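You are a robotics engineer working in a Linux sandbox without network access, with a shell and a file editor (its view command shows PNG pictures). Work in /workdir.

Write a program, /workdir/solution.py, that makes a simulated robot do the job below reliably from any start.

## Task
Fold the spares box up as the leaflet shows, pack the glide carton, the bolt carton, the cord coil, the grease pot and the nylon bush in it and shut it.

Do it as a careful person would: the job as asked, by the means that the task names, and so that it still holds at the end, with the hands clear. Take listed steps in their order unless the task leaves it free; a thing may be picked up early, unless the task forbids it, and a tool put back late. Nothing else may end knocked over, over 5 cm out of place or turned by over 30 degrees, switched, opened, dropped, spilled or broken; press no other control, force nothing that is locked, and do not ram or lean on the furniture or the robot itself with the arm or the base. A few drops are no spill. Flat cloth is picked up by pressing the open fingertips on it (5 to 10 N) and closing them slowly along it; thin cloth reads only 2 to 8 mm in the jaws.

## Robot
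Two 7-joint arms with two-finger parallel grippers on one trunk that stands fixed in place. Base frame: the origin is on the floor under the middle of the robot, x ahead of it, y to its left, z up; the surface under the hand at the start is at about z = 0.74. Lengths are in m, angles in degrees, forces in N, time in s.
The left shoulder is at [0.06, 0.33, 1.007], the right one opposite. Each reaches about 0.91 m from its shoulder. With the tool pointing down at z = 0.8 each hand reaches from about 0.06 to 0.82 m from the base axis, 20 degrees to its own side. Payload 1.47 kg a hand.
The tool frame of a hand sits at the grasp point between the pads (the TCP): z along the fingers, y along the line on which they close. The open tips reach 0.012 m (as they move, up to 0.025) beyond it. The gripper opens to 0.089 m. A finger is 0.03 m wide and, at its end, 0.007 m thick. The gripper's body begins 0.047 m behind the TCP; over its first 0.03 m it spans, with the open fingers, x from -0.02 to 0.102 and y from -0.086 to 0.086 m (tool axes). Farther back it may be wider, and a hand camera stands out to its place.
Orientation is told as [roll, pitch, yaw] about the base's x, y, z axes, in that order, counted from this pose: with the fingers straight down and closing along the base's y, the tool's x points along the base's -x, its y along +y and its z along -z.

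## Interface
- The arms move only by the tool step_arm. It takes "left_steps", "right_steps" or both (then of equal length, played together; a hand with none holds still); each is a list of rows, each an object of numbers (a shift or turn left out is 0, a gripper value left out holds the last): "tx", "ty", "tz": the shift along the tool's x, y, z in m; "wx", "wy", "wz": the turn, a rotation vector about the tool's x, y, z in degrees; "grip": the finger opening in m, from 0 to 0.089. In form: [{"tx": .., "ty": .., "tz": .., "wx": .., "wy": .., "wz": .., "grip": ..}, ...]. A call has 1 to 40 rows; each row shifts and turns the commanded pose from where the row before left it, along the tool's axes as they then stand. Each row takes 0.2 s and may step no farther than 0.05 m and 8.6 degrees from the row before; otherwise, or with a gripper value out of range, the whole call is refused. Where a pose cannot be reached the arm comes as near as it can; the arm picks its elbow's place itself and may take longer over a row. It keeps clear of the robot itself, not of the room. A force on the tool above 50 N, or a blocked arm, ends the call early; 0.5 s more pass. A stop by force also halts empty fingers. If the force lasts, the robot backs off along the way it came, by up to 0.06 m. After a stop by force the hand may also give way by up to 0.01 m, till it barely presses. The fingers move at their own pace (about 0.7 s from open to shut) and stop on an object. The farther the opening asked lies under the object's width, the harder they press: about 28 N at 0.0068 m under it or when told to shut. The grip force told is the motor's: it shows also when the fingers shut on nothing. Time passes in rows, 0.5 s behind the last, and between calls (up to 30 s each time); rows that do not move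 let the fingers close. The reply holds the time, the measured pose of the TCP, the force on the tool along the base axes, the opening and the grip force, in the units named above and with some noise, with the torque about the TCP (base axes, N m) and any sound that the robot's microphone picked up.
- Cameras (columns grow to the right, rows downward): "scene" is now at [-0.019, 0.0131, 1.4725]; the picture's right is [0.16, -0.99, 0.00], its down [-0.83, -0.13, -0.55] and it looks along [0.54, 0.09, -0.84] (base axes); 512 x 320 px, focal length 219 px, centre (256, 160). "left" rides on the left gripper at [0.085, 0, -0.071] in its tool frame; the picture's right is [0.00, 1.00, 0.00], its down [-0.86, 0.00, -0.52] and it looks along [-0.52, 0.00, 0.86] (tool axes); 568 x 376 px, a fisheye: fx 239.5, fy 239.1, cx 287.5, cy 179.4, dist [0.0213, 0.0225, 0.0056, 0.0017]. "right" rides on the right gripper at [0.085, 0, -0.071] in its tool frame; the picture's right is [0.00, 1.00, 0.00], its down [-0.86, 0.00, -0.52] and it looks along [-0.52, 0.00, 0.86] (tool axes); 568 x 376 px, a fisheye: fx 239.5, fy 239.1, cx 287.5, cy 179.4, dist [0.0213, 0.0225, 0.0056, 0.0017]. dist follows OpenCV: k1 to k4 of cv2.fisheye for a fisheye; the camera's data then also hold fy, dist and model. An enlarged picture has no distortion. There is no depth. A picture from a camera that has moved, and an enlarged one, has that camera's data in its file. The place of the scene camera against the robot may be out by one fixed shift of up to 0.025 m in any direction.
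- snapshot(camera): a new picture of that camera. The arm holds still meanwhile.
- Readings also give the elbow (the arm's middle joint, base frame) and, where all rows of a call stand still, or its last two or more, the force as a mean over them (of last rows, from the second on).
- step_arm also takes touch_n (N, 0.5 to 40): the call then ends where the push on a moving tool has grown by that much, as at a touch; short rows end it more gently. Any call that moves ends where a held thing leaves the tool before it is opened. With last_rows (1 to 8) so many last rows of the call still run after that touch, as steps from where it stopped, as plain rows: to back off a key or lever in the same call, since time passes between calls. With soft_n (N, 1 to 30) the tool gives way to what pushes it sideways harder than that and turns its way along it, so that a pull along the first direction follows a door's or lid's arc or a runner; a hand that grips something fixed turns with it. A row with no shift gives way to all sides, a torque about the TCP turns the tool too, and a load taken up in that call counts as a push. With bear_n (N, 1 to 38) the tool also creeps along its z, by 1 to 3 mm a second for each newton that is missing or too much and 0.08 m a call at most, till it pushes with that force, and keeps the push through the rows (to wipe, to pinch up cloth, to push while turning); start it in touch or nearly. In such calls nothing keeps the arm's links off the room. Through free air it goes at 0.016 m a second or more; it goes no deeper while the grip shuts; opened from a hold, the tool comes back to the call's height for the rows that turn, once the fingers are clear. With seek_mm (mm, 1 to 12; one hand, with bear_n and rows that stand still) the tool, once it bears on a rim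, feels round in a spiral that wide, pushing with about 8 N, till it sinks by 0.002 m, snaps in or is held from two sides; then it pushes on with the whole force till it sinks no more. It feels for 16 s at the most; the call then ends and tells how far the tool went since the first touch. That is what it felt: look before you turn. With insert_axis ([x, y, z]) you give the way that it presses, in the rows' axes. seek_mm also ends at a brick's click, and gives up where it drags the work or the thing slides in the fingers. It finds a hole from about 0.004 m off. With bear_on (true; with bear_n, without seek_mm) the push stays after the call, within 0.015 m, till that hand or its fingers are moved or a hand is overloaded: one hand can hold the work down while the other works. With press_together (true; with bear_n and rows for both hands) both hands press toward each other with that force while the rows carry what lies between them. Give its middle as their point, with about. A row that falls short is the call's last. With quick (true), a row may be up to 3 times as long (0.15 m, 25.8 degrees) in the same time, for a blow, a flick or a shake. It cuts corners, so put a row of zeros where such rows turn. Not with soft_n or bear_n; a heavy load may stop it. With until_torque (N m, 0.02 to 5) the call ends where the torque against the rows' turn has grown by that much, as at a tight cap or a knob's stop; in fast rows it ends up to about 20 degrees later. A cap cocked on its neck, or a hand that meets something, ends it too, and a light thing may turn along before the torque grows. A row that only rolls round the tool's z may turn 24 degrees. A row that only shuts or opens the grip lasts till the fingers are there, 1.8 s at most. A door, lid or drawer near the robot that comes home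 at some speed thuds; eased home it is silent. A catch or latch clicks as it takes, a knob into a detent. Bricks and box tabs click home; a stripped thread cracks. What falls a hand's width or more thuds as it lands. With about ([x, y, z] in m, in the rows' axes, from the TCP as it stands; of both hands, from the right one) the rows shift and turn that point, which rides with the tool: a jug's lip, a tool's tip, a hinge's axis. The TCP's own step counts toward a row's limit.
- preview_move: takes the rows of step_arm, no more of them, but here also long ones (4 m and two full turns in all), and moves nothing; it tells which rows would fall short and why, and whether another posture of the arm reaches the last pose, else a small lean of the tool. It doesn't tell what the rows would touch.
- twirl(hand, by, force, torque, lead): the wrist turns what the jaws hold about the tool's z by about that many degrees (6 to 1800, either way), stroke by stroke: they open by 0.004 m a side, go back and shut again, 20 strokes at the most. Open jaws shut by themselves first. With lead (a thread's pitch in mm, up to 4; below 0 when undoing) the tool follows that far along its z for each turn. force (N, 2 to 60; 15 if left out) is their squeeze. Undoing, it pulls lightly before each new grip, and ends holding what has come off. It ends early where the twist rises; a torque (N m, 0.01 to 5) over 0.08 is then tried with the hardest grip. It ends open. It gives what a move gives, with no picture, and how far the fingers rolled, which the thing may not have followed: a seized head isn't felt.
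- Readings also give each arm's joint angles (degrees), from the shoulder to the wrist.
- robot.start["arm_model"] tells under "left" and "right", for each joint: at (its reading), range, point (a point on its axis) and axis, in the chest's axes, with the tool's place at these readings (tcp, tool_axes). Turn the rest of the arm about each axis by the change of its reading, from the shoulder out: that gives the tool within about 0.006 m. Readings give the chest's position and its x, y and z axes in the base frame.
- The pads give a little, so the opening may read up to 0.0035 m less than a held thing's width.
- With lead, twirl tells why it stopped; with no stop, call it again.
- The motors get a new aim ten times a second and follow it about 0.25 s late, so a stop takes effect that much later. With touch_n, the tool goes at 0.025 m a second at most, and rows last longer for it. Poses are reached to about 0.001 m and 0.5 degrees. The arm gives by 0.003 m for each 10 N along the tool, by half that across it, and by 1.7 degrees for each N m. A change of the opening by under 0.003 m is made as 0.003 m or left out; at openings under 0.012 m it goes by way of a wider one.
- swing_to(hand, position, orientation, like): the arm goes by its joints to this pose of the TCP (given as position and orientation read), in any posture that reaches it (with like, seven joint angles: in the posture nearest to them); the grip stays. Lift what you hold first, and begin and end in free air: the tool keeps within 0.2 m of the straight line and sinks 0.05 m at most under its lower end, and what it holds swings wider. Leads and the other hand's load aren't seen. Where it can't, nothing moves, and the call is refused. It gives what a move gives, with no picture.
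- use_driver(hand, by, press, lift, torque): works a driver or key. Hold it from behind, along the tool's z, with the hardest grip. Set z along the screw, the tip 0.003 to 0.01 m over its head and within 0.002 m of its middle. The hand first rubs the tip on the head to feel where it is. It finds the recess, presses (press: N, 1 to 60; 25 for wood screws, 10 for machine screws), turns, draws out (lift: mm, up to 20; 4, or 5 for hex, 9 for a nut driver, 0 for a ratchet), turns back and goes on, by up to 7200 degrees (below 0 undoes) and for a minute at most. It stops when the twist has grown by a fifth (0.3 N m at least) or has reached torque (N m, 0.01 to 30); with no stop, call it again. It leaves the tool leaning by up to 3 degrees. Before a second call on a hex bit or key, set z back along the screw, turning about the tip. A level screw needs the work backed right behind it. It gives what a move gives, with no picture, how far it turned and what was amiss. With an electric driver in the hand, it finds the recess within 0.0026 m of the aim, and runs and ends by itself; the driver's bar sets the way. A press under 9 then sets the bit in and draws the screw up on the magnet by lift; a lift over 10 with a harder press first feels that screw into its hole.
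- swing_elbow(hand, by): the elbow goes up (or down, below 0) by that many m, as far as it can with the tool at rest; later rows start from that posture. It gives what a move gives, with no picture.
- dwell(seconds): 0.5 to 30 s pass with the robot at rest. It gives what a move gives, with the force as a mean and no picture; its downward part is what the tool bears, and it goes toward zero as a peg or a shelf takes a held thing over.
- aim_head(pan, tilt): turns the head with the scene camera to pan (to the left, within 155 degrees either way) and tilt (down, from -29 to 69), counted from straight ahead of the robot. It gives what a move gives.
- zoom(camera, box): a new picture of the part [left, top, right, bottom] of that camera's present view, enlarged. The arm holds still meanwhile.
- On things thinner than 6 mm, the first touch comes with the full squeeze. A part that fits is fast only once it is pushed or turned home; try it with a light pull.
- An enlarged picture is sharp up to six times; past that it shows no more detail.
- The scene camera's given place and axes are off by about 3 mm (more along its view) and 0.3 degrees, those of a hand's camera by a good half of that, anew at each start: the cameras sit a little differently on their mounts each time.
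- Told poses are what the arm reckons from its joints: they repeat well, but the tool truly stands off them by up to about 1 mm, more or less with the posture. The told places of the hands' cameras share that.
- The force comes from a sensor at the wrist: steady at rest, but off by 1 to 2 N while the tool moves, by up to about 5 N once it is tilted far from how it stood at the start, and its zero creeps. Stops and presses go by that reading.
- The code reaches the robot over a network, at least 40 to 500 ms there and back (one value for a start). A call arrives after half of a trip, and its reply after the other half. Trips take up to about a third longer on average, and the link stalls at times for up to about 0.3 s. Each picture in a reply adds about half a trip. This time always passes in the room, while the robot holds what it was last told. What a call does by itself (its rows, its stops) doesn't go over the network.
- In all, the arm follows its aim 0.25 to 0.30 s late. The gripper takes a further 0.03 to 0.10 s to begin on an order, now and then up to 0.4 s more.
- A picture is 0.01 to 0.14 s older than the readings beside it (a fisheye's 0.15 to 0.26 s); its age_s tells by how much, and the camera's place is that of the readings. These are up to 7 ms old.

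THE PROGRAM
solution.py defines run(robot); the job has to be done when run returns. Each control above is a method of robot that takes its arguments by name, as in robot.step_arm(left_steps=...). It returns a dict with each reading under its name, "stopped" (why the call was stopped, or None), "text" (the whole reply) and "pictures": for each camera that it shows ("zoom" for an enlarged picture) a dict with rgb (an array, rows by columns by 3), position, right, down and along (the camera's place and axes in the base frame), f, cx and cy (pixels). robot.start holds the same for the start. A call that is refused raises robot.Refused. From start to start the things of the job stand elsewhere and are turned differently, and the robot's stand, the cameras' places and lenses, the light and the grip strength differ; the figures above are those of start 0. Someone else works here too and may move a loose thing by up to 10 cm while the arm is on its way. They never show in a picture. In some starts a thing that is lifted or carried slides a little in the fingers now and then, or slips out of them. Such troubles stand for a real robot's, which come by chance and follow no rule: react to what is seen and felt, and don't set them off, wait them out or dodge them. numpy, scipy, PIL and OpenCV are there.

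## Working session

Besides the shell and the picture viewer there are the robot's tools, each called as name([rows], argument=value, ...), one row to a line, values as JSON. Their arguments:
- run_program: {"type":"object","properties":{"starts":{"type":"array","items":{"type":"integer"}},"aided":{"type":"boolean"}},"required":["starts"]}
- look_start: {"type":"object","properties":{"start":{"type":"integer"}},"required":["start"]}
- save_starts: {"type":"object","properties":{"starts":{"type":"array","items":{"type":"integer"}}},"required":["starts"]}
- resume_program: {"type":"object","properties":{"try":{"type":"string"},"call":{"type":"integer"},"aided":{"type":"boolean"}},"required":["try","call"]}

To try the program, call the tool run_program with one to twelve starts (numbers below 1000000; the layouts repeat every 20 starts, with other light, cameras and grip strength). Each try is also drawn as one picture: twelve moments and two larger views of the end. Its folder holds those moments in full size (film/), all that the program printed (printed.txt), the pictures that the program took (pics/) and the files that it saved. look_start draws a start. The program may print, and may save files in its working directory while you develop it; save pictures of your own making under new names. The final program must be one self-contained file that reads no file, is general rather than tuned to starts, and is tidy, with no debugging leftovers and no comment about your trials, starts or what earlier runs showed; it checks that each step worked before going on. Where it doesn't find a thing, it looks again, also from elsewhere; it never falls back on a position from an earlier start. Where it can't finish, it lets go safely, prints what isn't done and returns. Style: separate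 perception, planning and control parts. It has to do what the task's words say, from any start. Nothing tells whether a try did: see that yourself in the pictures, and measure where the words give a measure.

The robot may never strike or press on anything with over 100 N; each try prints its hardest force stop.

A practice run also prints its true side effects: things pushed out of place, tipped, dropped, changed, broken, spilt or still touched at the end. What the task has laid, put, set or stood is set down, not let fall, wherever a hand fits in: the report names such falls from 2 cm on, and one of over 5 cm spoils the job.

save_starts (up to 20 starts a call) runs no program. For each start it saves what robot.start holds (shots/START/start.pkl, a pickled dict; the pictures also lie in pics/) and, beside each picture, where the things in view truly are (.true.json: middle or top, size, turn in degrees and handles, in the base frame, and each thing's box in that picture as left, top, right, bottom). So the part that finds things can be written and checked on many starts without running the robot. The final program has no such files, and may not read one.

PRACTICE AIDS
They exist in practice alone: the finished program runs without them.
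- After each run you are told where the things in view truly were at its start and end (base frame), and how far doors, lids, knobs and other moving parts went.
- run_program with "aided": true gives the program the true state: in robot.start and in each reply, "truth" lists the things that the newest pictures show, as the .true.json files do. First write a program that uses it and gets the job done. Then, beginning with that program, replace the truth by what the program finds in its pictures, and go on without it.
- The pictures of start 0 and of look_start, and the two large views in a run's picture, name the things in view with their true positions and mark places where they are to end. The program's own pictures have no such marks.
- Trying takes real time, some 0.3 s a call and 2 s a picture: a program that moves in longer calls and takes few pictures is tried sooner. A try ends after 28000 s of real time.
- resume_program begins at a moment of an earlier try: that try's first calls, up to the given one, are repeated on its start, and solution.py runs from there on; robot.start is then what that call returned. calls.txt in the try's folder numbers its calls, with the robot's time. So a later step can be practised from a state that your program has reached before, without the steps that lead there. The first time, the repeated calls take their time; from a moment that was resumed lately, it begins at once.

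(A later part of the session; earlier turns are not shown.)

run_program(starts=[113,114,115,116,117,118,119,103,221,222,240,267])

```text
start 113: the program ran to its end; ended at 1058 s after 423 calls; force stops 0; side effects: none; picture: runs/058_start113/film.png
truly, at the start (base frame, m): spares box middle [0.494, 0.221, 0.741], turned -86.0 degrees; glide carton middle [0.5, -0.052, 0.759], turned -93.0 degrees; spares box inside top [0.495, 0.221, 0.743], turned -86.0 degrees; bolt carton middle [0.495, -0.145, 0.759], turned -93.0 degrees; cord coil middle [0.583, -0.101, 0.758], turned -93.0 degrees; grease pot middle [0.415, -0.047, 0.759], turned -93.0 degrees; nylon bush middle [0.41, -0.137, 0.759], turned -93.0 degrees; spares box front wall middle [0.396, 0.214, 0.741], turned to -0.0 degrees (shut 90.0, open 0.0); spares box wall top middle [0.368, 0.213, 0.741], turned to -0.0 degrees (shut 90.0, open 0.0); spares box inner wall middle [0.341, 0.211, 0.741], turned to 0.0 degrees (shut 90.0, open 0.0); spares board middle [0.498, -0.097, 0.744], turned -93.0 degrees; spares box right front ear middle [0.401, 0.104, 0.741], turned to -0.0 degrees (shut 90.0, open 0.0); spares box left front ear middle [0.387, 0.325, 0.741], turned to -0.0 degrees (shut 90.0, open 0.0); spares box right side middle [0.501, 0.11, 0.741], turned to 0.0 degrees (shut 90.0, open 0.0); spares box left side middle [0.487, 0.331, 0.741], turned to 0.0 degrees (shut 90.0, open 0.0); spares box back wall middle [0.592, 0.227, 0.741], turned to -0.0 degrees (shut 90.0, open 0.0)
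truly, at the end (base frame, m): spares box middle [0.418, 0.183, 0.741], turned -90.0 degrees; spares box inside top [0.419, 0.183, 0.743], turned -90.0 degrees; spares board middle [0.498, -0.097, 0.744], turned -93.0 degrees; spares box right lid wing middle [0.422, 0.102, 0.773], turned to 94.3 degrees (shut 90.0, open 0.0); spares box left lid wing middle [0.421, 0.263, 0.773], turned to 95.9 degrees (shut 90.0, open 0.0); spares box right side middle [0.418, 0.096, 0.766], turned to 90.9 degrees (shut 90.0, open 0.0); spares box left side middle [0.417, 0.269, 0.766], turned to 89.2 degrees (shut 90.0, open 0.0); spares box lid middle [0.425, 0.183, 0.791], turned to 91.2 degrees (shut 90.0, open 0.0); spares box wall top middle [0.347, 0.182, 0.79], turned to 89.3 degrees (shut 90.0, open 0.0); spares box lid flap middle [0.355, 0.182, 0.773], turned to 88.3 degrees (shut 90.0, open 0.0); spares box inner wall middle [0.351, 0.182, 0.766], turned to 89.9 degrees (shut 90.0, open 0.0); spares box front wall middle [0.343, 0.182, 0.766], turned to 89.4 degrees (shut 90.0, open 0.0); spares box back wall middle [0.493, 0.183, 0.766], turned to 87.5 degrees (shut 90.0, open 0.0); cloth tub middle [0.739, 0.624, 0.78], turned -90.0 degrees
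truly, parts that move: spares box front wall turns from 90 (shut) to 0 (open) degrees: -0 at the start, -0 to 91.4 on the way, 89.4 at the end; spares box wall top turns from 90 (shut) to 0 (open) degrees: -0 at the start, -0 to 97.6 on the way, 89.3 at the end; spares box inner wall turns from 90 (shut) to 0 (open) degrees: 0 at the start, 0 to 110 on the way, 89.9 at the end; spares box right front ear turns from 90 (shut) to 0 (open) degrees: -0 at the start, -0 to 159.4 on the way, 89.6 at the end; spares box left front ear turns from 90 (shut) to 0 (open) degrees: -0 at the start, -0 to 161.2 on the way, 89.6 at the end; spares box right side turns from 90 (shut) to 0 (open) degrees: 0 at the start, 0 to 131 on the way, 90.9 at the end; spares box left side turns from 90 (shut) to 0 (open) degrees: 0 at the start, 0 to 132.4 on the way, 89.2 at the end; spares box back wall turns from 90 (shut) to 0 (open) degrees: -0 at the start, -1 to 90.7 on the way, 87.5 at the end
[shut the lid] The box is folded, packed and shut.
[shut the lid] robot time 1057.8 calls 423 pics 58 real 1524

start 114: the program ran to its end; ended at 1042 s after 436 calls; force stops 0; side effects: none; picture: runs/058_start114/film.png
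truly, at the start (base frame, m): spares box middle [0.507, 0.209, 0.741], turned -71.0 degrees; glide carton middle [0.496, -0.055, 0.759], turned -93.0 degrees; spares box inside top [0.508, 0.21, 0.743], turned -71.0 degrees; bolt carton middle [0.491, -0.148, 0.759], turned -93.0 degrees; cord coil middle [0.579, -0.104, 0.758], turned -93.0 degrees; grease pot middle [0.411, -0.051, 0.759], turned -93.0 degrees; nylon bush middle [0.407, -0.141, 0.759], turned -93.0 degrees; spares box front wall middle [0.414, 0.178, 0.741], turned to -0.0 degrees (shut 90.0, open 0.0); spares box wall top middle [0.388, 0.169, 0.741], turned to -0.0 degrees (shut 90.0, open 0.0); spares board middle [0.494, -0.1, 0.744], turned -93.0 degrees; spares box inner wall middle [0.362, 0.16, 0.741], turned to 0.0 degrees (shut 90.0, open 0.0); spares box left front ear middle [0.376, 0.281, 0.741], turned to -0.0 degrees (shut 90.0, open 0.0); spares box right front ear middle [0.448, 0.072, 0.741], turned to -0.0 degrees (shut 90.0, open 0.0); spares box left side middle [0.471, 0.314, 0.741], turned to 0.0 degrees (shut 90.0, open 0.0); spares box right side middle [0.543, 0.105, 0.741], turned to 0.0 degrees (shut 90.0, open 0.0); spares box back wall middle [0.599, 0.241, 0.741], turned to -0.0 degrees (shut 90.0, open 0.0)
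truly, at the end (base frame, m): spares box middle [0.418, 0.184, 0.741], turned -90.0 degrees; spares box inside top [0.42, 0.184, 0.743], turned -90.0 degrees; spares board middle [0.494, -0.1, 0.744], turned -93.0 degrees; spares box right lid wing middle [0.422, 0.103, 0.773], turned to 94.2 degrees (shut 90.0, open 0.0); spares box left lid wing middle [0.421, 0.265, 0.773], turned to 93.3 degrees (shut 90.0, open 0.0); spares box right side middle [0.419, 0.098, 0.766], turned to 91.1 degrees (shut 90.0, open 0.0); spares box left side middle [0.417, 0.271, 0.766], turned to 89.2 degrees (shut 90.0, open 0.0); spares box lid middle [0.425, 0.184, 0.791], turned to 90.9 degrees (shut 90.0, open 0.0); spares box wall top middle [0.347, 0.183, 0.79], turned to 89.3 degrees (shut 90.0, open 0.0); spares box lid flap middle [0.355, 0.184, 0.773], turned to 88.6 degrees (shut 90.0, open 0.0); spares box inner wall middle [0.351, 0.184, 0.766], turned to 89.8 degrees (shut 90.0, open 0.0); spares box front wall middle [0.343, 0.183, 0.766], turned to 89.4 degrees (shut 90.0, open 0.0); spares box back wall middle [0.493, 0.185, 0.766], turned to 87.7 degrees (shut 90.0, open 0.0); cloth tub middle [0.739, 0.624, 0.78], turned -90.0 degrees
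truly, parts that move: spares box front wall turns from 90 (shut) to 0 (open) degrees: -0 at the start, -0.1 to 91.5 on the way, 89.4 at the end; spares box wall top turns from 90 (shut) to 0 (open) degrees: -0 at the start, -0 to 97.2 on the way, 89.3 at the end; spares box inner wall turns from 90 (shut) to 0 (open) degrees: 0 at the start, 0 to 109 on the way, 89.8 at the end; spares box left front ear turns from 90 (shut) to 0 (open) degrees: -0 at the start, -0 to 159 on the way, 89.6 at the end; spares box right front ear turns from 90 (shut) to 0 (open) degrees: -0 at the start, -0 to 161.8 on the way, 89.6 at the end; spares box left side turns from 90 (shut) to 0 (open) degrees: 0 at the start, 0 to 131.7 on the way, 89.2 at the end; spares box right side turns from 90 (shut) to 0 (open) degrees: 0 at the start, 0 to 131 on the way, 91.1 at the end; spares box back wall turns from 90 (shut) to 0 (open) degrees: -0 at the start, -1 to 90.8 on the way, 87.7 at the end
[pack the spares] Trying again: the grease pot is not where it was.
[shut the lid] The box is folded, packed and shut.
[shut the lid] robot time 1041.9 calls 436 pics 63 real 1616

start 115: the program ran to its end; ended at 1017 s after 423 calls; force stops 0; side effects: none; picture: runs/058_start115/film.png
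truly, at the start (base frame, m): spares box middle [0.471, 0.158, 0.741], turned -88.0 degrees; glide carton middle [0.485, -0.05, 0.759], turned -82.0 degrees; spares box inside top [0.472, 0.158, 0.743], turned -88.0 degrees; bolt carton middle [0.498, -0.142, 0.759], turned -82.0 degrees; cord coil middle [0.576, -0.083, 0.758], turned -82.0 degrees; grease pot middle [0.401, -0.061, 0.759], turned -82.0 degrees; nylon bush middle [0.413, -0.15, 0.759], turned -82.0 degrees; spares board middle [0.491, -0.094, 0.744], turned -82.0 degrees; spares box front wall middle [0.372, 0.155, 0.741], turned to -0.0 degrees (shut 90.0, open 0.0); spares box wall top middle [0.345, 0.155, 0.741], turned to -0.0 degrees (shut 90.0, open 0.0); spares box left side middle [0.468, 0.269, 0.741], turned to 0.0 degrees (shut 90.0, open 0.0); spares box left front ear middle [0.368, 0.266, 0.741], turned to -0.0 degrees (shut 90.0, open 0.0); spares box inner wall middle [0.318, 0.154, 0.741], turned to -0.0 degrees (shut 90.0, open 0.0); spares box right side middle [0.474, 0.048, 0.741], turned to 0.0 degrees (shut 90.0, open 0.0); spares box back wall middle [0.569, 0.161, 0.741], turned to -0.0 degrees (shut 90.0, open 0.0); spares box right front ear middle [0.374, 0.045, 0.741], turned to -0.0 degrees (shut 90.0, open 0.0)
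truly, at the end (base frame, m): spares box middle [0.416, 0.182, 0.741], turned -90.0 degrees; spares box inside top [0.417, 0.182, 0.743], turned -90.0 degrees; spares board middle [0.491, -0.094, 0.744], turned -82.0 degrees; spares box left lid wing middle [0.419, 0.262, 0.774], turned to 95.8 degrees (shut 90.0, open 0.0); spares box right lid wing middle [0.419, 0.101, 0.774], turned to 92.6 degrees (shut 90.0, open 0.0); spares box left side middle [0.416, 0.269, 0.766], turned to 89.1 degrees (shut 90.0, open 0.0); spares box right side middle [0.416, 0.096, 0.766], turned to 90.9 degrees (shut 90.0, open 0.0); spares box lid middle [0.423, 0.182, 0.792], turned to 90.4 degrees (shut 90.0, open 0.0); spares box wall top middle [0.345, 0.182, 0.79], turned to 89.1 degrees (shut 90.0, open 0.0); spares box lid flap middle [0.353, 0.182, 0.775], turned to 88.9 degrees (shut 90.0, open 0.0); spares box inner wall middle [0.348, 0.182, 0.766], turned to 90.1 degrees (shut 90.0, open 0.0); spares box back wall middle [0.491, 0.182, 0.766], turned to 87.5 degrees (shut 90.0, open 0.0); spares box front wall middle [0.341, 0.182, 0.766], turned to 89.4 degrees (shut 90.0, open 0.0); cloth tub middle [0.739, 0.624, 0.78], turned -90.0 degrees
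truly, parts that move: spares box front wall turns from 90 (shut) to 0 (open) degrees: -0 at the start, -0 to 91.5 on the way, 89.4 at the end; spares box wall top turns from 90 (shut) to 0 (open) degrees: -0 at the start, -0 to 97.4 on the way, 89.1 at the end; spares box left side turns from 90 (shut) to 0 (open) degrees: 0 at the start, 0 to 133.1 on the way, 89.1 at the end; spares box left front ear turns from 90 (shut) to 0 (open) degrees: -0 at the start, -0 to 161.1 on the way, 89.6 at the end; spares box inner wall turns from 90 (shut) to 0 (open) degrees: -0 at the start, -0 to 109.6 on the way, 90.1 at the end; spares box right side turns from 90 (shut) to 0 (open) degrees: 0 at the start, 0 to 128.2 on the way, 90.9 at the end; spares box back wall turns from 90 (shut) to 0 (open) degrees: -0 at the start, -1.1 to 90.7 on the way, 87.5 at the end; spares box right front ear turns from 90 (shut) to 0 (open) degrees: -0 at the start, -0 to 160.9 on the way, 89.6 at the end
[shut the lid] The box is folded, packed and shut.
[shut the lid] robot time 1017.3 calls 423 pics 58 real 1468

start 116: the program ran to its end; ended at 1026 s after 419 calls; force stops 0; side effects: none; picture: runs/058_start116/film.png
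truly, at the start (base frame, m): spares box middle [0.512, 0.21, 0.741], turned -101.0 degrees; glide carton middle [0.492, -0.056, 0.759], turned -91.0 degrees; spares box inside top [0.514, 0.21, 0.743], turned -101.0 degrees; bolt carton middle [0.49, -0.149, 0.759], turned -91.0 degrees; cord coil middle [0.576, -0.103, 0.758], turned -91.0 degrees; grease pot middle [0.407, -0.054, 0.759], turned -91.0 degrees; nylon bush middle [0.405, -0.144, 0.759], turned -91.0 degrees; spares box front wall middle [0.416, 0.23, 0.741], turned to -0.0 degrees (shut 90.0, open 0.0); spares box wall top middle [0.389, 0.235, 0.741], turned to -0.0 degrees (shut 90.0, open 0.0); spares box inner wall middle [0.362, 0.24, 0.741], turned to 0.0 degrees (shut 90.0, open 0.0); spares box right front ear middle [0.392, 0.121, 0.741], turned to -0.0 degrees (shut 90.0, open 0.0); spares board middle [0.491, -0.101, 0.744], turned -91.0 degrees; spares box right side middle [0.49, 0.102, 0.741], turned to 0.0 degrees (shut 90.0, open 0.0); spares box left front ear middle [0.436, 0.338, 0.741], turned to -0.0 degrees (shut 90.0, open 0.0); spares box left side middle [0.534, 0.319, 0.741], turned to 0.0 degrees (shut 90.0, open 0.0); spares box back wall middle [0.608, 0.191, 0.741], turned to -0.0 degrees (shut 90.0, open 0.0)
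truly, at the end (base frame, m): spares box middle [0.419, 0.178, 0.741], turned -89.0 degrees; spares box inside top [0.421, 0.178, 0.743], turned -89.0 degrees; spares board middle [0.491, -0.101, 0.744], turned -91.0 degrees; spares box right lid wing middle [0.424, 0.097, 0.773], turned to 94.3 degrees (shut 90.0, open 0.0); spares box left lid wing middle [0.422, 0.258, 0.773], turned to 95.8 degrees (shut 90.0, open 0.0); spares box right side middle [0.42, 0.092, 0.766], turned to 90.9 degrees (shut 90.0, open 0.0); spares box left side middle [0.418, 0.265, 0.766], turned to 89.2 degrees (shut 90.0, open 0.0); spares box lid middle [0.426, 0.178, 0.791], turned to 91.1 degrees (shut 90.0, open 0.0); spares box wall top middle [0.348, 0.177, 0.79], turned to 89.5 degrees (shut 90.0, open 0.0); spares box lid flap middle [0.356, 0.177, 0.773], turned to 88.3 degrees (shut 90.0, open 0.0); spares box inner wall middle [0.352, 0.177, 0.766], turned to 89.7 degrees (shut 90.0, open 0.0); spares box front wall middle [0.345, 0.177, 0.766], turned to 89.4 degrees (shut 90.0, open 0.0); spares box back wall middle [0.494, 0.179, 0.766], turned to 87.4 degrees (shut 90.0, open 0.0); cloth tub middle [0.739, 0.624, 0.78], turned -90.0 degrees
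truly, parts that move: spares box front wall turns from 90 (shut) to 0 (open) degrees: -0 at the start, -0 to 91.4 on the way, 89.4 at the end; spares box wall top turns from 90 (shut) to 0 (open) degrees: -0 at the start, -0 to 97.5 on the way, 89.5 at the end; spares box inner wall turns from 90 (shut) to 0 (open) degrees: 0 at the start, 0 to 107.5 on the way, 89.7 at the end; spares box right front ear turns from 90 (shut) to 0 (open) degrees: -0 at the start, -0 to 161.3 on the way, 89.6 at the end; spares box right side turns from 90 (shut) to 0 (open) degrees: 0 at the start, 0 to 129.3 on the way, 90.9 at the end; spares box left front ear turns from 90 (shut) to 0 (open) degrees: -0 at the start, -0 to 158.9 on the way, 89.6 at the end; spares box left side turns from 90 (shut) to 0 (open) degrees: 0 at the start, 0 to 133.3 on the way, 89.2 at the end; spares box back wall turns from 90 (shut) to 0 (open) degrees: -0 at the start, -1.1 to 90.6 on the way, 87.4 at the end
[shut the lid] The box is folded, packed and shut.
[shut the lid] robot time 1026.0 calls 419 pics 58 real 1581

start 117: the program ran to its end; ended at 1085 s after 420 calls; force stops 0; side effects: none; picture: runs/058_start117/film.png
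truly, at the start (base frame, m): spares box middle [0.509, 0.202, 0.741], turned -88.0 degrees; glide carton middle [0.472, -0.052, 0.759], turned -92.0 degrees; spares box inside top [0.511, 0.202, 0.743], turned -88.0 degrees; bolt carton middle [0.468, -0.145, 0.759], turned -92.0 degrees; cord coil middle [0.555, -0.1, 0.758], turned -92.0 degrees; grease pot middle [0.387, -0.049, 0.759], turned -92.0 degrees; nylon bush middle [0.383, -0.139, 0.759], turned -92.0 degrees; spares box front wall middle [0.411, 0.198, 0.741], turned to -0.0 degrees (shut 90.0, open 0.0); spares box wall top middle [0.383, 0.197, 0.741], turned to -0.0 degrees (shut 90.0, open 0.0); spares box inner wall middle [0.356, 0.196, 0.741], turned to 0.0 degrees (shut 90.0, open 0.0); spares board middle [0.47, -0.097, 0.744], turned -92.0 degrees; spares box left side middle [0.505, 0.313, 0.741], turned to 0.0 degrees (shut 90.0, open 0.0); spares box left front ear middle [0.405, 0.309, 0.741], turned to -0.0 degrees (shut 90.0, open 0.0); spares box right side middle [0.513, 0.091, 0.741], turned to 0.0 degrees (shut 90.0, open 0.0); spares box right front ear middle [0.413, 0.088, 0.741], turned to -0.0 degrees (shut 90.0, open 0.0); spares box back wall middle [0.607, 0.206, 0.741], turned to -0.0 degrees (shut 90.0, open 0.0)
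truly, at the end (base frame, m): spares box middle [0.419, 0.178, 0.741], turned -89.0 degrees; spares board middle [0.47, -0.097, 0.744], turned -92.0 degrees; spares box right lid wing middle [0.424, 0.098, 0.774], turned to 95.3 degrees (shut 90.0, open 0.0); spares box left lid wing middle [0.422, 0.259, 0.774], turned to 94.0 degrees (shut 90.0, open 0.0); spares box right side middle [0.42, 0.092, 0.766], turned to 90.9 degrees (shut 90.0, open 0.0); spares box left side middle [0.418, 0.265, 0.766], turned to 89.2 degrees (shut 90.0, open 0.0); spares box lid middle [0.427, 0.178, 0.792], turned to 90.7 degrees (shut 90.0, open 0.0); spares box wall top middle [0.348, 0.178, 0.79], turned to 89.5 degrees (shut 90.0, open 0.0); spares box lid flap middle [0.357, 0.178, 0.775], turned to 88.6 degrees (shut 90.0, open 0.0); spares box inner wall middle [0.352, 0.178, 0.766], turned to 89.6 degrees (shut 90.0, open 0.0); spares box front wall middle [0.345, 0.178, 0.766], turned to 89.4 degrees (shut 90.0, open 0.0); spares box back wall middle [0.495, 0.179, 0.766], turned to 87.3 degrees (shut 90.0, open 0.0); cloth tub middle [0.739, 0.624, 0.78], turned -90.0 degrees
truly, parts that move: spares box front wall turns from 90 (shut) to 0 (open) degrees: -0 at the start, -0.1 to 91.4 on the way, 89.4 at the end; spares box wall top turns from 90 (shut) to 0 (open) degrees: -0 at the start, -0 to 97.3 on the way, 89.5 at the end; spares box inner wall turns from 90 (shut) to 0 (open) degrees: 0 at the start, 0 to 108.9 on the way, 89.6 at the end; spares box left side turns from 90 (shut) to 0 (open) degrees: 0 at the start, 0 to 131.6 on the way, 89.2 at the end; spares box left front ear turns from 90 (shut) to 0 (open) degrees: -0 at the start, -0 to 159.1 on the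 way, 89.6 at the end; spares box right side turns from 90 (shut) to 0 (open) degrees: 0 at the start, 0 to 130.8 on the way, 90.9 at the end; spares box right front ear turns from 90 (shut) to 0 (open) degrees: -0 at the start, -0 to 157.4 on the way, 89.6 at the end; spares box back wall turns from 90 (shut) to 0 (open) degrees: -0 at the start, -1.1 to 90.6 on the way, 87.3 at the end
[shut the lid] The box is folded, packed and shut.
[shut the lid] robot time 1085.0 calls 420 pics 58 real 1527

start 118: the program ran to its end; ended at 1157 s after 431 calls; force stops 0; side effects: none; picture: runs/058_start118/film.png
truly, at the start (base frame, m): spares box middle [0.559, 0.185, 0.741], turned -64.0 degrees; glide carton middle [0.474, -0.049, 0.759], turned -82.0 degrees; spares box inside top [0.56, 0.185, 0.743], turned -64.0 degrees; bolt carton middle [0.486, -0.141, 0.759], turned -82.0 degrees; cord coil middle [0.564, -0.082, 0.758], turned -82.0 degrees; grease pot middle [0.389, -0.06, 0.759], turned -82.0 degrees; nylon bush middle [0.401, -0.149, 0.759], turned -82.0 degrees; spares board middle [0.48, -0.094, 0.744], turned -82.0 degrees; spares box right front ear middle [0.518, 0.041, 0.741], turned to -0.0 degrees (shut 90.0, open 0.0); spares box wall top middle [0.446, 0.129, 0.741], turned to -0.0 degrees (shut 90.0, open 0.0); spares box front wall middle [0.471, 0.141, 0.741], turned to -0.0 degrees (shut 90.0, open 0.0); spares box inner wall middle [0.422, 0.117, 0.741], turned to 0.0 degrees (shut 90.0, open 0.0); spares box left front ear middle [0.42, 0.239, 0.741], turned to -0.0 degrees (shut 90.0, open 0.0); spares box left side middle [0.51, 0.284, 0.741], turned to 0.0 degrees (shut 90.0, open 0.0); spares box right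 side middle [0.608, 0.085, 0.741], turned to 0.0 degrees (shut 90.0, open 0.0); spares box back wall middle [0.647, 0.228, 0.741], turned to -0.0 degrees (shut 90.0, open 0.0)
truly, at the end (base frame, m): spares box middle [0.42, 0.181, 0.741], turned -89.0 degrees; spares board middle [0.48, -0.094, 0.744], turned -82.0 degrees; spares box right lid wing middle [0.424, 0.101, 0.774], turned to 93.2 degrees (shut 90.0, open 0.0); spares box left lid wing middle [0.422, 0.262, 0.774], turned to 95.1 degrees (shut 90.0, open 0.0); spares box right side middle [0.421, 0.095, 0.766], turned to 90.9 degrees (shut 90.0, open 0.0); spares box left side middle [0.419, 0.268, 0.766], turned to 89.1 degrees (shut 90.0, open 0.0); spares box lid middle [0.427, 0.182, 0.792], turned to 90.4 degrees (shut 90.0, open 0.0); spares box wall top middle [0.349, 0.181, 0.79], turned to 89.2 degrees (shut 90.0, open 0.0); spares box lid flap middle [0.357, 0.181, 0.775], turned to 88.9 degrees (shut 90.0, open 0.0); spares box inner wall middle [0.352, 0.181, 0.766], turned to 90.0 degrees (shut 90.0, open 0.0); spares box front wall middle [0.345, 0.181, 0.766], turned to 89.4 degrees (shut 90.0, open 0.0); spares box back wall middle [0.495, 0.182, 0.766], turned to 87.4 degrees (shut 90.0, open 0.0); cloth tub middle [0.739, 0.624, 0.78], turned -90.0 degrees
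truly, parts that move: spares box right front ear turns from 90 (shut) to 0 (open) degrees: -0 at the start, -0 to 157.8 on the way, 89.6 at the end; spares box wall top turns from 90 (shut) to 0 (open) degrees: -0 at the start, -0 to 96.7 on the way, 89.2 at the end; spares box front wall turns from 90 (shut) to 0 (open) degrees: -0 at the start, -0 to 91.4 on the way, 89.4 at the end; spares box inner wall turns from 90 (shut) to 0 (open) degrees: 0 at the start, 0 to 108.2 on the way, 90 at the end; spares box left front ear turns from 90 (shut) to 0 (open) degrees: -0 at the start, -0 to 160.9 on the way, 89.6 at the end; spares box left side turns from 90 (shut) to 0 (open) degrees: 0 at the start, 0 to 131 on the way, 89.1 at the end; spares box right side turns from 90 (shut) to 0 (open) degrees: 0 at the start, 0 to 131.5 on the way, 90.9 at the end; spares box back wall turns from 90 (shut) to 0 (open) degrees: -0 at the start, -1.1 to 90.7 on the way, 87.4 at the end
[shut the lid] The box is folded, packed and shut.
[shut the lid] robot time 1156.7 calls 431 pics 58 real 1750

start 119: the program ran to its end; ended at 1095 s after 432 calls; force stops 0; side effects: none; picture: runs/058_start119/film.png
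truly, at the start (base frame, m): spares box middle [0.485, 0.186, 0.741], turned -108.0 degrees; glide carton middle [0.472, -0.052, 0.759], turned -89.0 degrees; spares box inside top [0.486, 0.185, 0.743], turned -108.0 degrees; bolt carton middle [0.473, -0.145, 0.759], turned -89.0 degrees; cord coil middle [0.557, -0.095, 0.758], turned -89.0 degrees; grease pot middle [0.387, -0.054, 0.759], turned -89.0 degrees; nylon bush middle [0.388, -0.144, 0.759], turned -89.0 degrees; spares box left side middle [0.519, 0.291, 0.741], turned to 0.0 degrees (shut 90.0, open 0.0); spares board middle [0.472, -0.097, 0.744], turned -89.0 degrees; spares box front wall middle [0.391, 0.216, 0.741], turned to -0.0 degrees (shut 90.0, open 0.0); spares box left front ear middle [0.424, 0.322, 0.741], turned to -0.0 degrees (shut 90.0, open 0.0); spares box wall top middle [0.365, 0.225, 0.741], turned to -0.0 degrees (shut 90.0, open 0.0); spares box back wall middle [0.578, 0.155, 0.741], turned to -0.0 degrees (shut 90.0, open 0.0); spares box left back ear middle [0.612, 0.26, 0.741], turned to 0.0 degrees (shut 90.0, open 0.0); spares box inner wall middle [0.34, 0.233, 0.741], turned to 0.0 degrees (shut 90.0, open 0.0); spares box right side middle [0.45, 0.081, 0.741], turned to 0.0 degrees (shut 90.0, open 0.0)
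truly, at the end (base frame, m): spares box middle [0.417, 0.182, 0.741], turned -89.0 degrees; spares board middle [0.472, -0.097, 0.744], turned -89.0 degrees; spares box left lid wing middle [0.418, 0.262, 0.774], turned to 94.9 degrees (shut 90.0, open 0.0); spares box right lid wing middle [0.422, 0.101, 0.774], turned to 92.9 degrees (shut 90.0, open 0.0); spares box left side middle [0.415, 0.269, 0.766], turned to 89.1 degrees (shut 90.0, open 0.0); spares box right side middle [0.418, 0.096, 0.766], turned to 90.9 degrees (shut 90.0, open 0.0); spares box lid middle [0.424, 0.182, 0.792], turned to 90.5 degrees (shut 90.0, open 0.0); spares box wall top middle [0.346, 0.18, 0.79], turned to 89.2 degrees (shut 90.0, open 0.0); spares box lid flap middle [0.354, 0.181, 0.775], turned to 88.8 degrees (shut 90.0, open 0.0); spares box inner wall middle [0.349, 0.181, 0.766], turned to 90.0 degrees (shut 90.0, open 0.0); spares box front wall middle [0.342, 0.18, 0.766], turned to 89.4 degrees (shut 90.0, open 0.0); spares box back wall middle [0.492, 0.183, 0.766], turned to 87.4 degrees (shut 90.0, open 0.0); cloth tub middle [0.739, 0.624, 0.78], turned -90.0 degrees
truly, parts that move: spares box left side turns from 90 (shut) to 0 (open) degrees: 0 at the start, 0 to 132 on the way, 89.1 at the end; spares box front wall turns from 90 (shut) to 0 (open) degrees: -0 at the start, -0.8 to 91.4 on the way, 89.4 at the end; spares box left front ear turns from 90 (shut) to 0 (open) degrees: -0 at the start, -0 to 158.3 on the way, 89.6 at the end; spares box wall top turns from 90 (shut) to 0 (open) degrees: -0 at the start, -0 to 97.3 on the way, 89.2 at the end; spares box back wall turns from 90 (shut) to 0 (open) degrees: -0 at the start, -1 to 90.7 on the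 way, 87.4 at the end; spares box left back ear turns from 90 (shut) to 0 (open) degrees: 0 at the start, 0 to 161.8 on the way, 91.5 at the end; spares box inner wall turns from 90 (shut) to 0 (open) degrees: 0 at the start, 0 to 108.3 on the way, 90 at the end; spares box right side turns from 90 (shut) to 0 (open) degrees: 0 at the start, 0 to 130.3 on the way, 90.9 at the end
[pack the spares] Trying again: the grease pot is not where it was.
[shut the lid] The box is folded, packed and shut.
[shut the lid] robot time 1094.7 calls 432 pics 63 real 1547

start 103: the program ran to its end; ended at 1087 s after 420 calls; force stops 0; side effects: none; picture: runs/058_start103/film.png
truly, at the start (base frame, m): spares box middle [0.476, 0.17, 0.741], turned -92.0 degrees; glide carton middle [0.482, -0.054, 0.759], turned -95.0 degrees; spares box inside top [0.478, 0.17, 0.743], turned -92.0 degrees; bolt carton middle [0.474, -0.147, 0.759], turned -95.0 degrees; cord coil middle [0.562, -0.106, 0.758], turned -95.0 degrees; grease pot middle [0.397, -0.047, 0.759], turned -95.0 degrees; nylon bush middle [0.389, -0.136, 0.759], turned -95.0 degrees; spares board middle [0.478, -0.099, 0.744], turned -95.0 degrees; spares box front wall middle [0.378, 0.174, 0.741], turned to -0.0 degrees (shut 90.0, open 0.0); spares box wall top middle [0.351, 0.175, 0.741], turned to -0.0 degrees (shut 90.0, open 0.0); spares box inner wall middle [0.324, 0.175, 0.741], turned to 0.0 degrees (shut 90.0, open 0.0); spares box right side middle [0.472, 0.06, 0.741], turned to 0.0 degrees (shut 90.0, open 0.0); spares box right front ear middle [0.373, 0.063, 0.741], turned to -0.0 degrees (shut 90.0, open 0.0); spares box left side middle [0.48, 0.281, 0.741], turned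 to 0.0 degrees (shut 90.0, open 0.0); spares box left front ear middle [0.38, 0.284, 0.741], turned to -0.0 degrees (shut 90.0, open 0.0); spares box back wall middle [0.574, 0.167, 0.741], turned to -0.0 degrees (shut 90.0, open 0.0)
truly, at the end (base frame, m): spares box middle [0.417, 0.181, 0.741], turned -90.0 degrees; spares box inside top [0.419, 0.181, 0.743], turned -90.0 degrees; spares board middle [0.478, -0.099, 0.744], turned -95.0 degrees; spares box left lid wing middle [0.42, 0.261, 0.773], turned to 96.0 degrees (shut 90.0, open 0.0); spares box right lid wing middle [0.421, 0.101, 0.773], turned to 94.4 degrees (shut 90.0, open 0.0); spares box left side middle [0.416, 0.268, 0.766], turned to 89.2 degrees (shut 90.0, open 0.0); spares box right side middle [0.417, 0.095, 0.766], turned to 90.8 degrees (shut 90.0, open 0.0); spares box lid middle [0.424, 0.181, 0.791], turned to 91.0 degrees (shut 90.0, open 0.0); spares box wall top middle [0.346, 0.181, 0.79], turned to 89.1 degrees (shut 90.0, open 0.0); spares box lid flap middle [0.354, 0.181, 0.773], turned to 88.5 degrees (shut 90.0, open 0.0); spares box inner wall middle [0.35, 0.181, 0.766], turned to 90.0 degrees (shut 90.0, open 0.0); spares box front wall middle [0.343, 0.181, 0.766], turned to 89.4 degrees (shut 90.0, open 0.0); spares box back wall middle [0.492, 0.182, 0.766], turned to 87.6 degrees (shut 90.0, open 0.0); cloth tub middle [0.739, 0.624, 0.78], turned -90.0 degrees
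truly, parts that move: spares box front wall turns from 90 (shut) to 0 (open) degrees: -0 at the start, -0 to 91.4 on the way, 89.4 at the end; spares box wall top turns from 90 (shut) to 0 (open) degrees: -0 at the start, -0 to 97.4 on the way, 89.1 at the end; spares box inner wall turns from 90 (shut) to 0 (open) degrees: 0 at the start, 0 to 109.6 on the way, 90 at the end; spares box right side turns from 90 (shut) to 0 (open) degrees: 0 at the start, 0 to 129.6 on the way, 90.8 at the end; spares box right front ear turns from 90 (shut) to 0 (open) degrees: -0 at the start, -0 to 161.4 on the way, 89.6 at the end; spares box left side turns from 90 (shut) to 0 (open) degrees: 0 at the start, 0 to 132.4 on the way, 89.2 at the end; spares box left front ear turns from 90 (shut) to 0 (open) degrees: -0 at the start, -0 to 163.8 on the way, 89.6 at the end; spares box back wall turns from 90 (shut) to 0 (open) degrees: -0 at the start, -1.1 to 90.7 on the way, 87.6 at the end
[shut the lid] The box is folded, packed and shut.
[shut the lid] robot time 1086.6 calls 420 pics 58 real 1636

start 221: the program ran to its end; ended at 1124 s after 436 calls; force stops 0; side effects: none; picture: runs/058_start221/film.png
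truly, at the start (base frame, m): spares box middle [0.47, 0.198, 0.741], turned -77.0 degrees; glide carton middle [0.499, -0.052, 0.759], turned -95.0 degrees; spares box inside top [0.472, 0.199, 0.743], turned -77.0 degrees; bolt carton middle [0.491, -0.144, 0.759], turned -95.0 degrees; cord coil middle [0.58, -0.105, 0.758], turned -95.0 degrees; grease pot middle [0.415, -0.044, 0.759], turned -95.0 degrees; nylon bush middle [0.406, -0.133, 0.759], turned -95.0 degrees; spares box back wall middle [0.566, 0.221, 0.741], turned to -0.0 degrees (shut 90.0, open 0.0); spares box right back ear middle [0.591, 0.114, 0.741], turned to 0.0 degrees (shut 90.0, open 0.0); spares box lid middle [0.656, 0.243, 0.741], turned to 0.0 degrees (shut 90.0, open 0.0); spares box right side middle [0.496, 0.091, 0.741], turned to 0.0 degrees (shut 90.0, open 0.0); spares box left back ear middle [0.54, 0.328, 0.741], turned to 0.0 degrees (shut 90.0, open 0.0); spares box right lid wing middle [0.683, 0.146, 0.741], turned to 0.0 degrees (shut 90.0, open 0.0); spares box left lid wing middle [0.636, 0.341, 0.741], turned to 0.0 degrees (shut 90.0, open 0.0); spares box left side middle [0.445, 0.306, 0.741], turned to 0.0 degrees (shut 90.0, open 0.0); spares box lid flap middle [0.742, 0.263, 0.741], turned to 0.0 degrees (shut 90.0, open 0.0)
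truly, at the end (base frame, m): spares box middle [0.415, 0.182, 0.741], turned -89.0 degrees; spares box inside top [0.417, 0.182, 0.743], turned -89.0 degrees; spares board middle [0.495, -0.097, 0.744], turned -95.0 degrees; spares box left lid wing middle [0.417, 0.262, 0.773], turned to 96.4 degrees (shut 90.0, open 0.0); spares box left side middle [0.414, 0.269, 0.766], turned to 89.2 degrees (shut 90.0, open 0.0); spares box right lid wing middle [0.421, 0.101, 0.773], turned to 93.2 degrees (shut 90.0, open 0.0); spares box right side middle [0.417, 0.096, 0.766], turned to 90.9 degrees (shut 90.0, open 0.0); spares box lid middle [0.422, 0.182, 0.791], turned to 91.2 degrees (shut 90.0, open 0.0); spares box wall top middle [0.344, 0.18, 0.79], turned to 89.0 degrees (shut 90.0, open 0.0); spares box lid flap middle [0.353, 0.181, 0.772], turned to 88.3 degrees (shut 90.0, open 0.0); spares box inner wall middle [0.348, 0.18, 0.766], turned to 90.1 degrees (shut 90.0, open 0.0); spares box front wall middle [0.341, 0.18, 0.766], turned to 89.4 degrees (shut 90.0, open 0.0); spares box back wall middle [0.49, 0.184, 0.766], turned to 87.7 degrees (shut 90.0, open 0.0); cloth tub middle [0.739, 0.624, 0.78], turned -90.0 degrees
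truly, parts that move: spares box back wall turns from 90 (shut) to 0 (open) degrees: -0 at the start, -1.1 to 90.8 on the way, 87.7 at the end; spares box right back ear turns from 90 (shut) to 0 (open) degrees: 0 at the start, 0 to 164 on the way, 94 at the end; spares box lid turns from 90 (shut) to 0 (open) degrees: 0 at the start, -0.2 to 91.2 on the way, 91.2 at the end; spares box right side turns from 90 (shut) to 0 (open) degrees: 0 at the start, 0 to 130.5 on the way, 90.9 at the end; spares box left back ear turns from 90 (shut) to 0 (open) degrees: 0 at the start, -0.1 to 166 on the way, 92.9 at the end; spares box right lid wing turns from 90 (shut) to 0 (open) degrees: 0 at the start, 0 to 156.1 on the way, 93.2 at the end; spares box left lid wing turns from 90 (shut) to 0 (open) degrees: 0 at the start, 0 to 161.6 on the way, 96.4 at the end; spares box left side turns from 90 (shut) to 0 (open) degrees: 0 at the start, 0 to 133.9 on the way, 89.2 at the end
[pack the spares] Trying again: the grease pot is not where it was.
[shut the lid] The box is folded, packed and shut.
[shut the lid] robot time 1124.4 calls 436 pics 63 real 1599

start 222: the program ran to its end; ended at 1100 s after 430 calls; force stops 0; side effects: none; picture: runs/058_start222/film.png
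truly, at the start (base frame, m): spares box middle [0.48, 0.196, 0.741], turned -101.0 degrees; glide carton middle [0.486, -0.051, 0.759], turned -84.0 degrees; spares box inside top [0.482, 0.196, 0.743], turned -101.0 degrees; bolt carton middle [0.497, -0.143, 0.759], turned -84.0 degrees; cord coil middle [0.576, -0.086, 0.758], turned -84.0 degrees; grease pot middle [0.402, -0.06, 0.759], turned -84.0 degrees; nylon bush middle [0.412, -0.149, 0.759], turned -84.0 degrees; spares box left side middle [0.502, 0.305, 0.741], turned to 0.0 degrees (shut 90.0, open 0.0); spares box front wall middle [0.384, 0.215, 0.741], turned to -0.0 degrees (shut 90.0, open 0.0); spares box left front ear middle [0.404, 0.324, 0.741], turned to -0.0 degrees (shut 90.0, open 0.0); spares box back wall middle [0.577, 0.177, 0.741], turned to -0.0 degrees (shut 90.0, open 0.0); spares box wall top middle [0.357, 0.221, 0.741], turned to -0.0 degrees (shut 90.0, open 0.0); spares box left back ear middle [0.598, 0.285, 0.741], turned to 0.0 degrees (shut 90.0, open 0.0); spares box inner wall middle [0.331, 0.226, 0.741], turned to 0.0 degrees (shut 90.0, open 0.0); spares box right side middle [0.459, 0.088, 0.741], turned to 0.0 degrees (shut 90.0, open 0.0); spares board middle [0.491, -0.095, 0.744], turned -84.0 degrees
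truly, at the end (base frame, m): spares box middle [0.418, 0.183, 0.741], turned -89.0 degrees; spares box inside top [0.42, 0.183, 0.743], turned -89.0 degrees; spares board middle [0.491, -0.095, 0.744], turned -84.0 degrees; spares box left lid wing middle [0.421, 0.263, 0.773], turned to 95.6 degrees (shut 90.0, open 0.0); spares box right lid wing middle [0.422, 0.101, 0.773], turned to 89.0 degrees (shut 90.0, open 0.0); spares box left side middle [0.417, 0.27, 0.766], turned to 89.1 degrees (shut 90.0, open 0.0); spares box right side middle [0.419, 0.097, 0.766], turned to 90.9 degrees (shut 90.0, open 0.0); spares box lid middle [0.425, 0.183, 0.791], turned to 91.2 degrees (shut 90.0, open 0.0); spares box wall top middle [0.347, 0.182, 0.79], turned to 89.2 degrees (shut 90.0, open 0.0); spares box lid flap middle [0.355, 0.182, 0.773], turned to 88.3 degrees (shut 90.0, open 0.0); spares box inner wall middle [0.351, 0.182, 0.766], turned to 90.0 degrees (shut 90.0, open 0.0); spares box front wall middle [0.343, 0.182, 0.766], turned to 89.4 degrees (shut 90.0, open 0.0); spares box back wall middle [0.493, 0.184, 0.766], turned to 87.5 degrees (shut 90.0, open 0.0); cloth tub middle [0.739, 0.624, 0.78], turned -90.0 degrees
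truly, parts that move: spares box left side turns from 90 (shut) to 0 (open) degrees: 0 at the start, 0 to 132.5 on the way, 89.1 at the end; spares box front wall turns from 90 (shut) to 0 (open) degrees: -0 at the start, -0 to 91.4 on the way, 89.4 at the end; spares box left front ear turns from 90 (shut) to 0 (open) degrees: -0 at the start, -0 to 163.3 on the way, 89.6 at the end; spares box back wall turns from 90 (shut) to 0 (open) degrees: -0 at the start, -1.1 to 90.7 on the way, 87.5 at the end; spares box wall top turns from 90 (shut) to 0 (open) degrees: -0 at the start, -0 to 96.9 on the way, 89.2 at the end; spares box left back ear turns from 90 (shut) to 0 (open) degrees: 0 at the start, 0 to 162.5 on the way, 91.7 at the end; spares box inner wall turns from 90 (shut) to 0 (open) degrees: 0 at the start, 0 to 108.2 on the way, 90 at the end; spares box right side turns from 90 (shut) to 0 (open) degrees: 0 at the start, 0 to 129.7 on the way, 90.9 at the end
[shut the lid] The box is folded, packed and shut.
[shut the lid] robot time 1100.1 calls 430 pics 58 real 1589

start 240: the program ran to its end; ended at 1060 s after 427 calls; force stops 0; side effects: none; picture: runs/058_start240/film.png
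truly, at the start (base frame, m): spares box middle [0.467, 0.154, 0.741], turned -64.0 degrees; glide carton middle [0.457, -0.06, 0.759], turned -84.0 degrees; spares box inside top [0.468, 0.154, 0.743], turned -64.0 degrees; bolt carton middle [0.467, -0.152, 0.759], turned -84.0 degrees; cord coil middle [0.546, -0.095, 0.758], turned -84.0 degrees; grease pot middle [0.373, -0.069, 0.759], turned -84.0 degrees; nylon bush middle [0.382, -0.158, 0.759], turned -84.0 degrees; spares box front wall middle [0.379, 0.11, 0.741], turned to -0.0 degrees (shut 90.0, open 0.0); spares box left side middle [0.417, 0.253, 0.741], turned to 0.0 degrees (shut 90.0, open 0.0); spares box wall top middle [0.354, 0.098, 0.741], turned to -0.0 degrees (shut 90.0, open 0.0); spares box left front ear middle [0.328, 0.208, 0.741], turned to -0.0 degrees (shut 90.0, open 0.0); spares box back wall middle [0.555, 0.197, 0.741], turned to -0.0 degrees (shut 90.0, open 0.0); spares box inner wall middle [0.33, 0.086, 0.741], turned to -0.0 degrees (shut 90.0, open 0.0); spares box right side middle [0.516, 0.054, 0.741], turned to 0.0 degrees (shut 90.0, open 0.0); spares box right front ear middle [0.426, 0.01, 0.741], turned to -0.0 degrees (shut 90.0, open 0.0); spares box left back ear middle [0.505, 0.296, 0.741], turned to 0.0 degrees (shut 90.0, open 0.0)
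truly, at the end (base frame, m): spares box middle [0.415, 0.174, 0.741], turned -89.0 degrees; spares board middle [0.462, -0.105, 0.744], turned -84.0 degrees; spares box right lid wing middle [0.42, 0.093, 0.774], turned to 93.8 degrees (shut 90.0, open 0.0); spares box left lid wing middle [0.416, 0.254, 0.774], turned to 96.0 degrees (shut 90.0, open 0.0); spares box right side middle [0.417, 0.088, 0.766], turned to 90.8 degrees (shut 90.0, open 0.0); spares box left side middle [0.413, 0.261, 0.766], turned to 89.2 degrees (shut 90.0, open 0.0); spares box lid middle [0.422, 0.174, 0.792], turned to 90.3 degrees (shut 90.0, open 0.0); spares box wall top middle [0.344, 0.172, 0.79], turned to 89.3 degrees (shut 90.0, open 0.0); spares box lid flap middle [0.352, 0.172, 0.775], turned to 89.1 degrees (shut 90.0, open 0.0); spares box inner wall middle [0.348, 0.172, 0.766], turned to 89.9 degrees (shut 90.0, open 0.0); spares box front wall middle [0.341, 0.172, 0.766], turned to 89.4 degrees (shut 90.0, open 0.0); spares box back wall middle [0.49, 0.175, 0.766], turned to 87.7 degrees (shut 90.0, open 0.0); cloth tub middle [0.739, 0.624, 0.78], turned -90.0 degrees
truly, parts that move: spares box front wall turns from 90 (shut) to 0 (open) degrees: -0 at the start, -0 to 91.4 on the way, 89.4 at the end; spares box left side turns from 90 (shut) to 0 (open) degrees: 0 at the start, 0 to 132.5 on the way, 89.2 at the end; spares box wall top turns from 90 (shut) to 0 (open) degrees: -0 at the start, -0 to 97.7 on the way, 89.3 at the end; spares box left front ear turns from 90 (shut) to 0 (open) degrees: -0 at the start, -0 to 161.4 on the way, 89.6 at the end; spares box back wall turns from 90 (shut) to 0 (open) degrees: -0 at the start, -1.1 to 90.7 on the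 way, 87.7 at the end; spares box inner wall turns from 90 (shut) to 0 (open) degrees: -0 at the start, -0 to 109.9 on the way, 89.9 at the end; spares box right side turns from 90 (shut) to 0 (open) degrees: 0 at the start, 0 to 128.3 on the way, 90.8 at the end; spares box right front ear turns from 90 (shut) to 0 (open) degrees: -0 at the start, -0 to 161 on the way, 89.6 at the end
[shut the lid] The box is folded, packed and shut.
[shut the lid] robot time 1059.6 calls 427 pics 58 real 1514

start 267: the program ran to its end; ended at 1063 s after 424 calls; force stops 0; side effects: none; picture: runs/058_start267/film.png
truly, at the start (base frame, m): spares box middle [0.565, 0.206, 0.741], turned -107.0 degrees; glide carton middle [0.462, -0.057, 0.759], turned -83.0 degrees; spares box inside top [0.567, 0.205, 0.743], turned -107.0 degrees; bolt carton middle [0.474, -0.149, 0.759], turned -83.0 degrees; cord coil middle [0.552, -0.091, 0.758], turned -83.0 degrees; grease pot middle [0.378, -0.068, 0.759], turned -83.0 degrees; nylon bush middle [0.389, -0.157, 0.759], turned -83.0 degrees; spares box left side middle [0.598, 0.311, 0.741], turned to 0.0 degrees (shut 90.0, open 0.0); spares box left front ear middle [0.503, 0.341, 0.741], turned to -0.0 degrees (shut 90.0, open 0.0); spares box front wall middle [0.471, 0.235, 0.741], turned to -0.0 degrees (shut 90.0, open 0.0); spares box wall top middle [0.445, 0.243, 0.741], turned to -0.0 degrees (shut 90.0, open 0.0); spares board middle [0.468, -0.102, 0.744], turned -83.0 degrees; spares box inner wall middle [0.419, 0.251, 0.741], turned to 0.0 degrees (shut 90.0, open 0.0); spares box left back ear middle [0.691, 0.282, 0.741], turned to 0.0 degrees (shut 90.0, open 0.0); spares box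 back wall middle [0.659, 0.176, 0.741], turned to -0.0 degrees (shut 90.0, open 0.0); spares box right side middle [0.532, 0.1, 0.741], turned to 0.0 degrees (shut 90.0, open 0.0)
truly, at the end (base frame, m): spares box middle [0.416, 0.185, 0.741], turned -89.0 degrees; spares box inside top [0.418, 0.185, 0.743], turned -89.0 degrees; spares board middle [0.468, -0.102, 0.744], turned -83.0 degrees; spares box right lid wing middle [0.421, 0.105, 0.772], turned to 94.5 degrees (shut 90.0, open 0.0); spares box left lid wing middle [0.419, 0.266, 0.772], turned to 93.9 degrees (shut 90.0, open 0.0); spares box left side middle [0.415, 0.272, 0.766], turned to 89.1 degrees (shut 90.0, open 0.0); spares box right side middle [0.418, 0.099, 0.766], turned to 91.0 degrees (shut 90.0, open 0.0); spares box lid middle [0.423, 0.185, 0.79], turned to 91.6 degrees (shut 90.0, open 0.0); spares box wall top middle [0.345, 0.184, 0.79], turned to 89.1 degrees (shut 90.0, open 0.0); spares box lid flap middle [0.354, 0.184, 0.771], turned to 88.0 degrees (shut 90.0, open 0.0); spares box inner wall middle [0.349, 0.184, 0.766], turned to 90.0 degrees (shut 90.0, open 0.0); spares box front wall middle [0.342, 0.184, 0.766], turned to 89.4 degrees (shut 90.0, open 0.0); spares box back wall middle [0.491, 0.186, 0.766], turned to 87.7 degrees (shut 90.0, open 0.0); cloth tub middle [0.739, 0.624, 0.78], turned -90.0 degrees
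truly, parts that move: spares box left side turns from 90 (shut) to 0 (open) degrees: 0 at the start, 0 to 132.5 on the way, 89.1 at the end; spares box left front ear turns from 90 (shut) to 0 (open) degrees: -0 at the start, -0 to 164.6 on the way, 89.6 at the end; spares box front wall turns from 90 (shut) to 0 (open) degrees: -0 at the start, -0 to 91.4 on the way, 89.4 at the end; spares box wall top turns from 90 (shut) to 0 (open) degrees: -0 at the start, -0 to 97.3 on the way, 89.1 at the end; spares box inner wall turns from 90 (shut) to 0 (open) degrees: 0 at the start, 0 to 109.2 on the way, 90 at the end; spares box left back ear turns from 90 (shut) to 0 (open) degrees: 0 at the start, 0 to 166.1 on the way, 92.7 at the end; spares box back wall turns from 90 (shut) to 0 (open) degrees: -0 at the start, -1.1 to 90.8 on the way, 87.7 at the end; spares box right side turns from 90 (shut) to 0 (open) degrees: 0 at the start, 0 to 131.7 on the way, 91 at the end
[shut the lid] The box is folded, packed and shut.
[shut the lid] robot time 1063.3 calls 424 pics 58 real 1544
```

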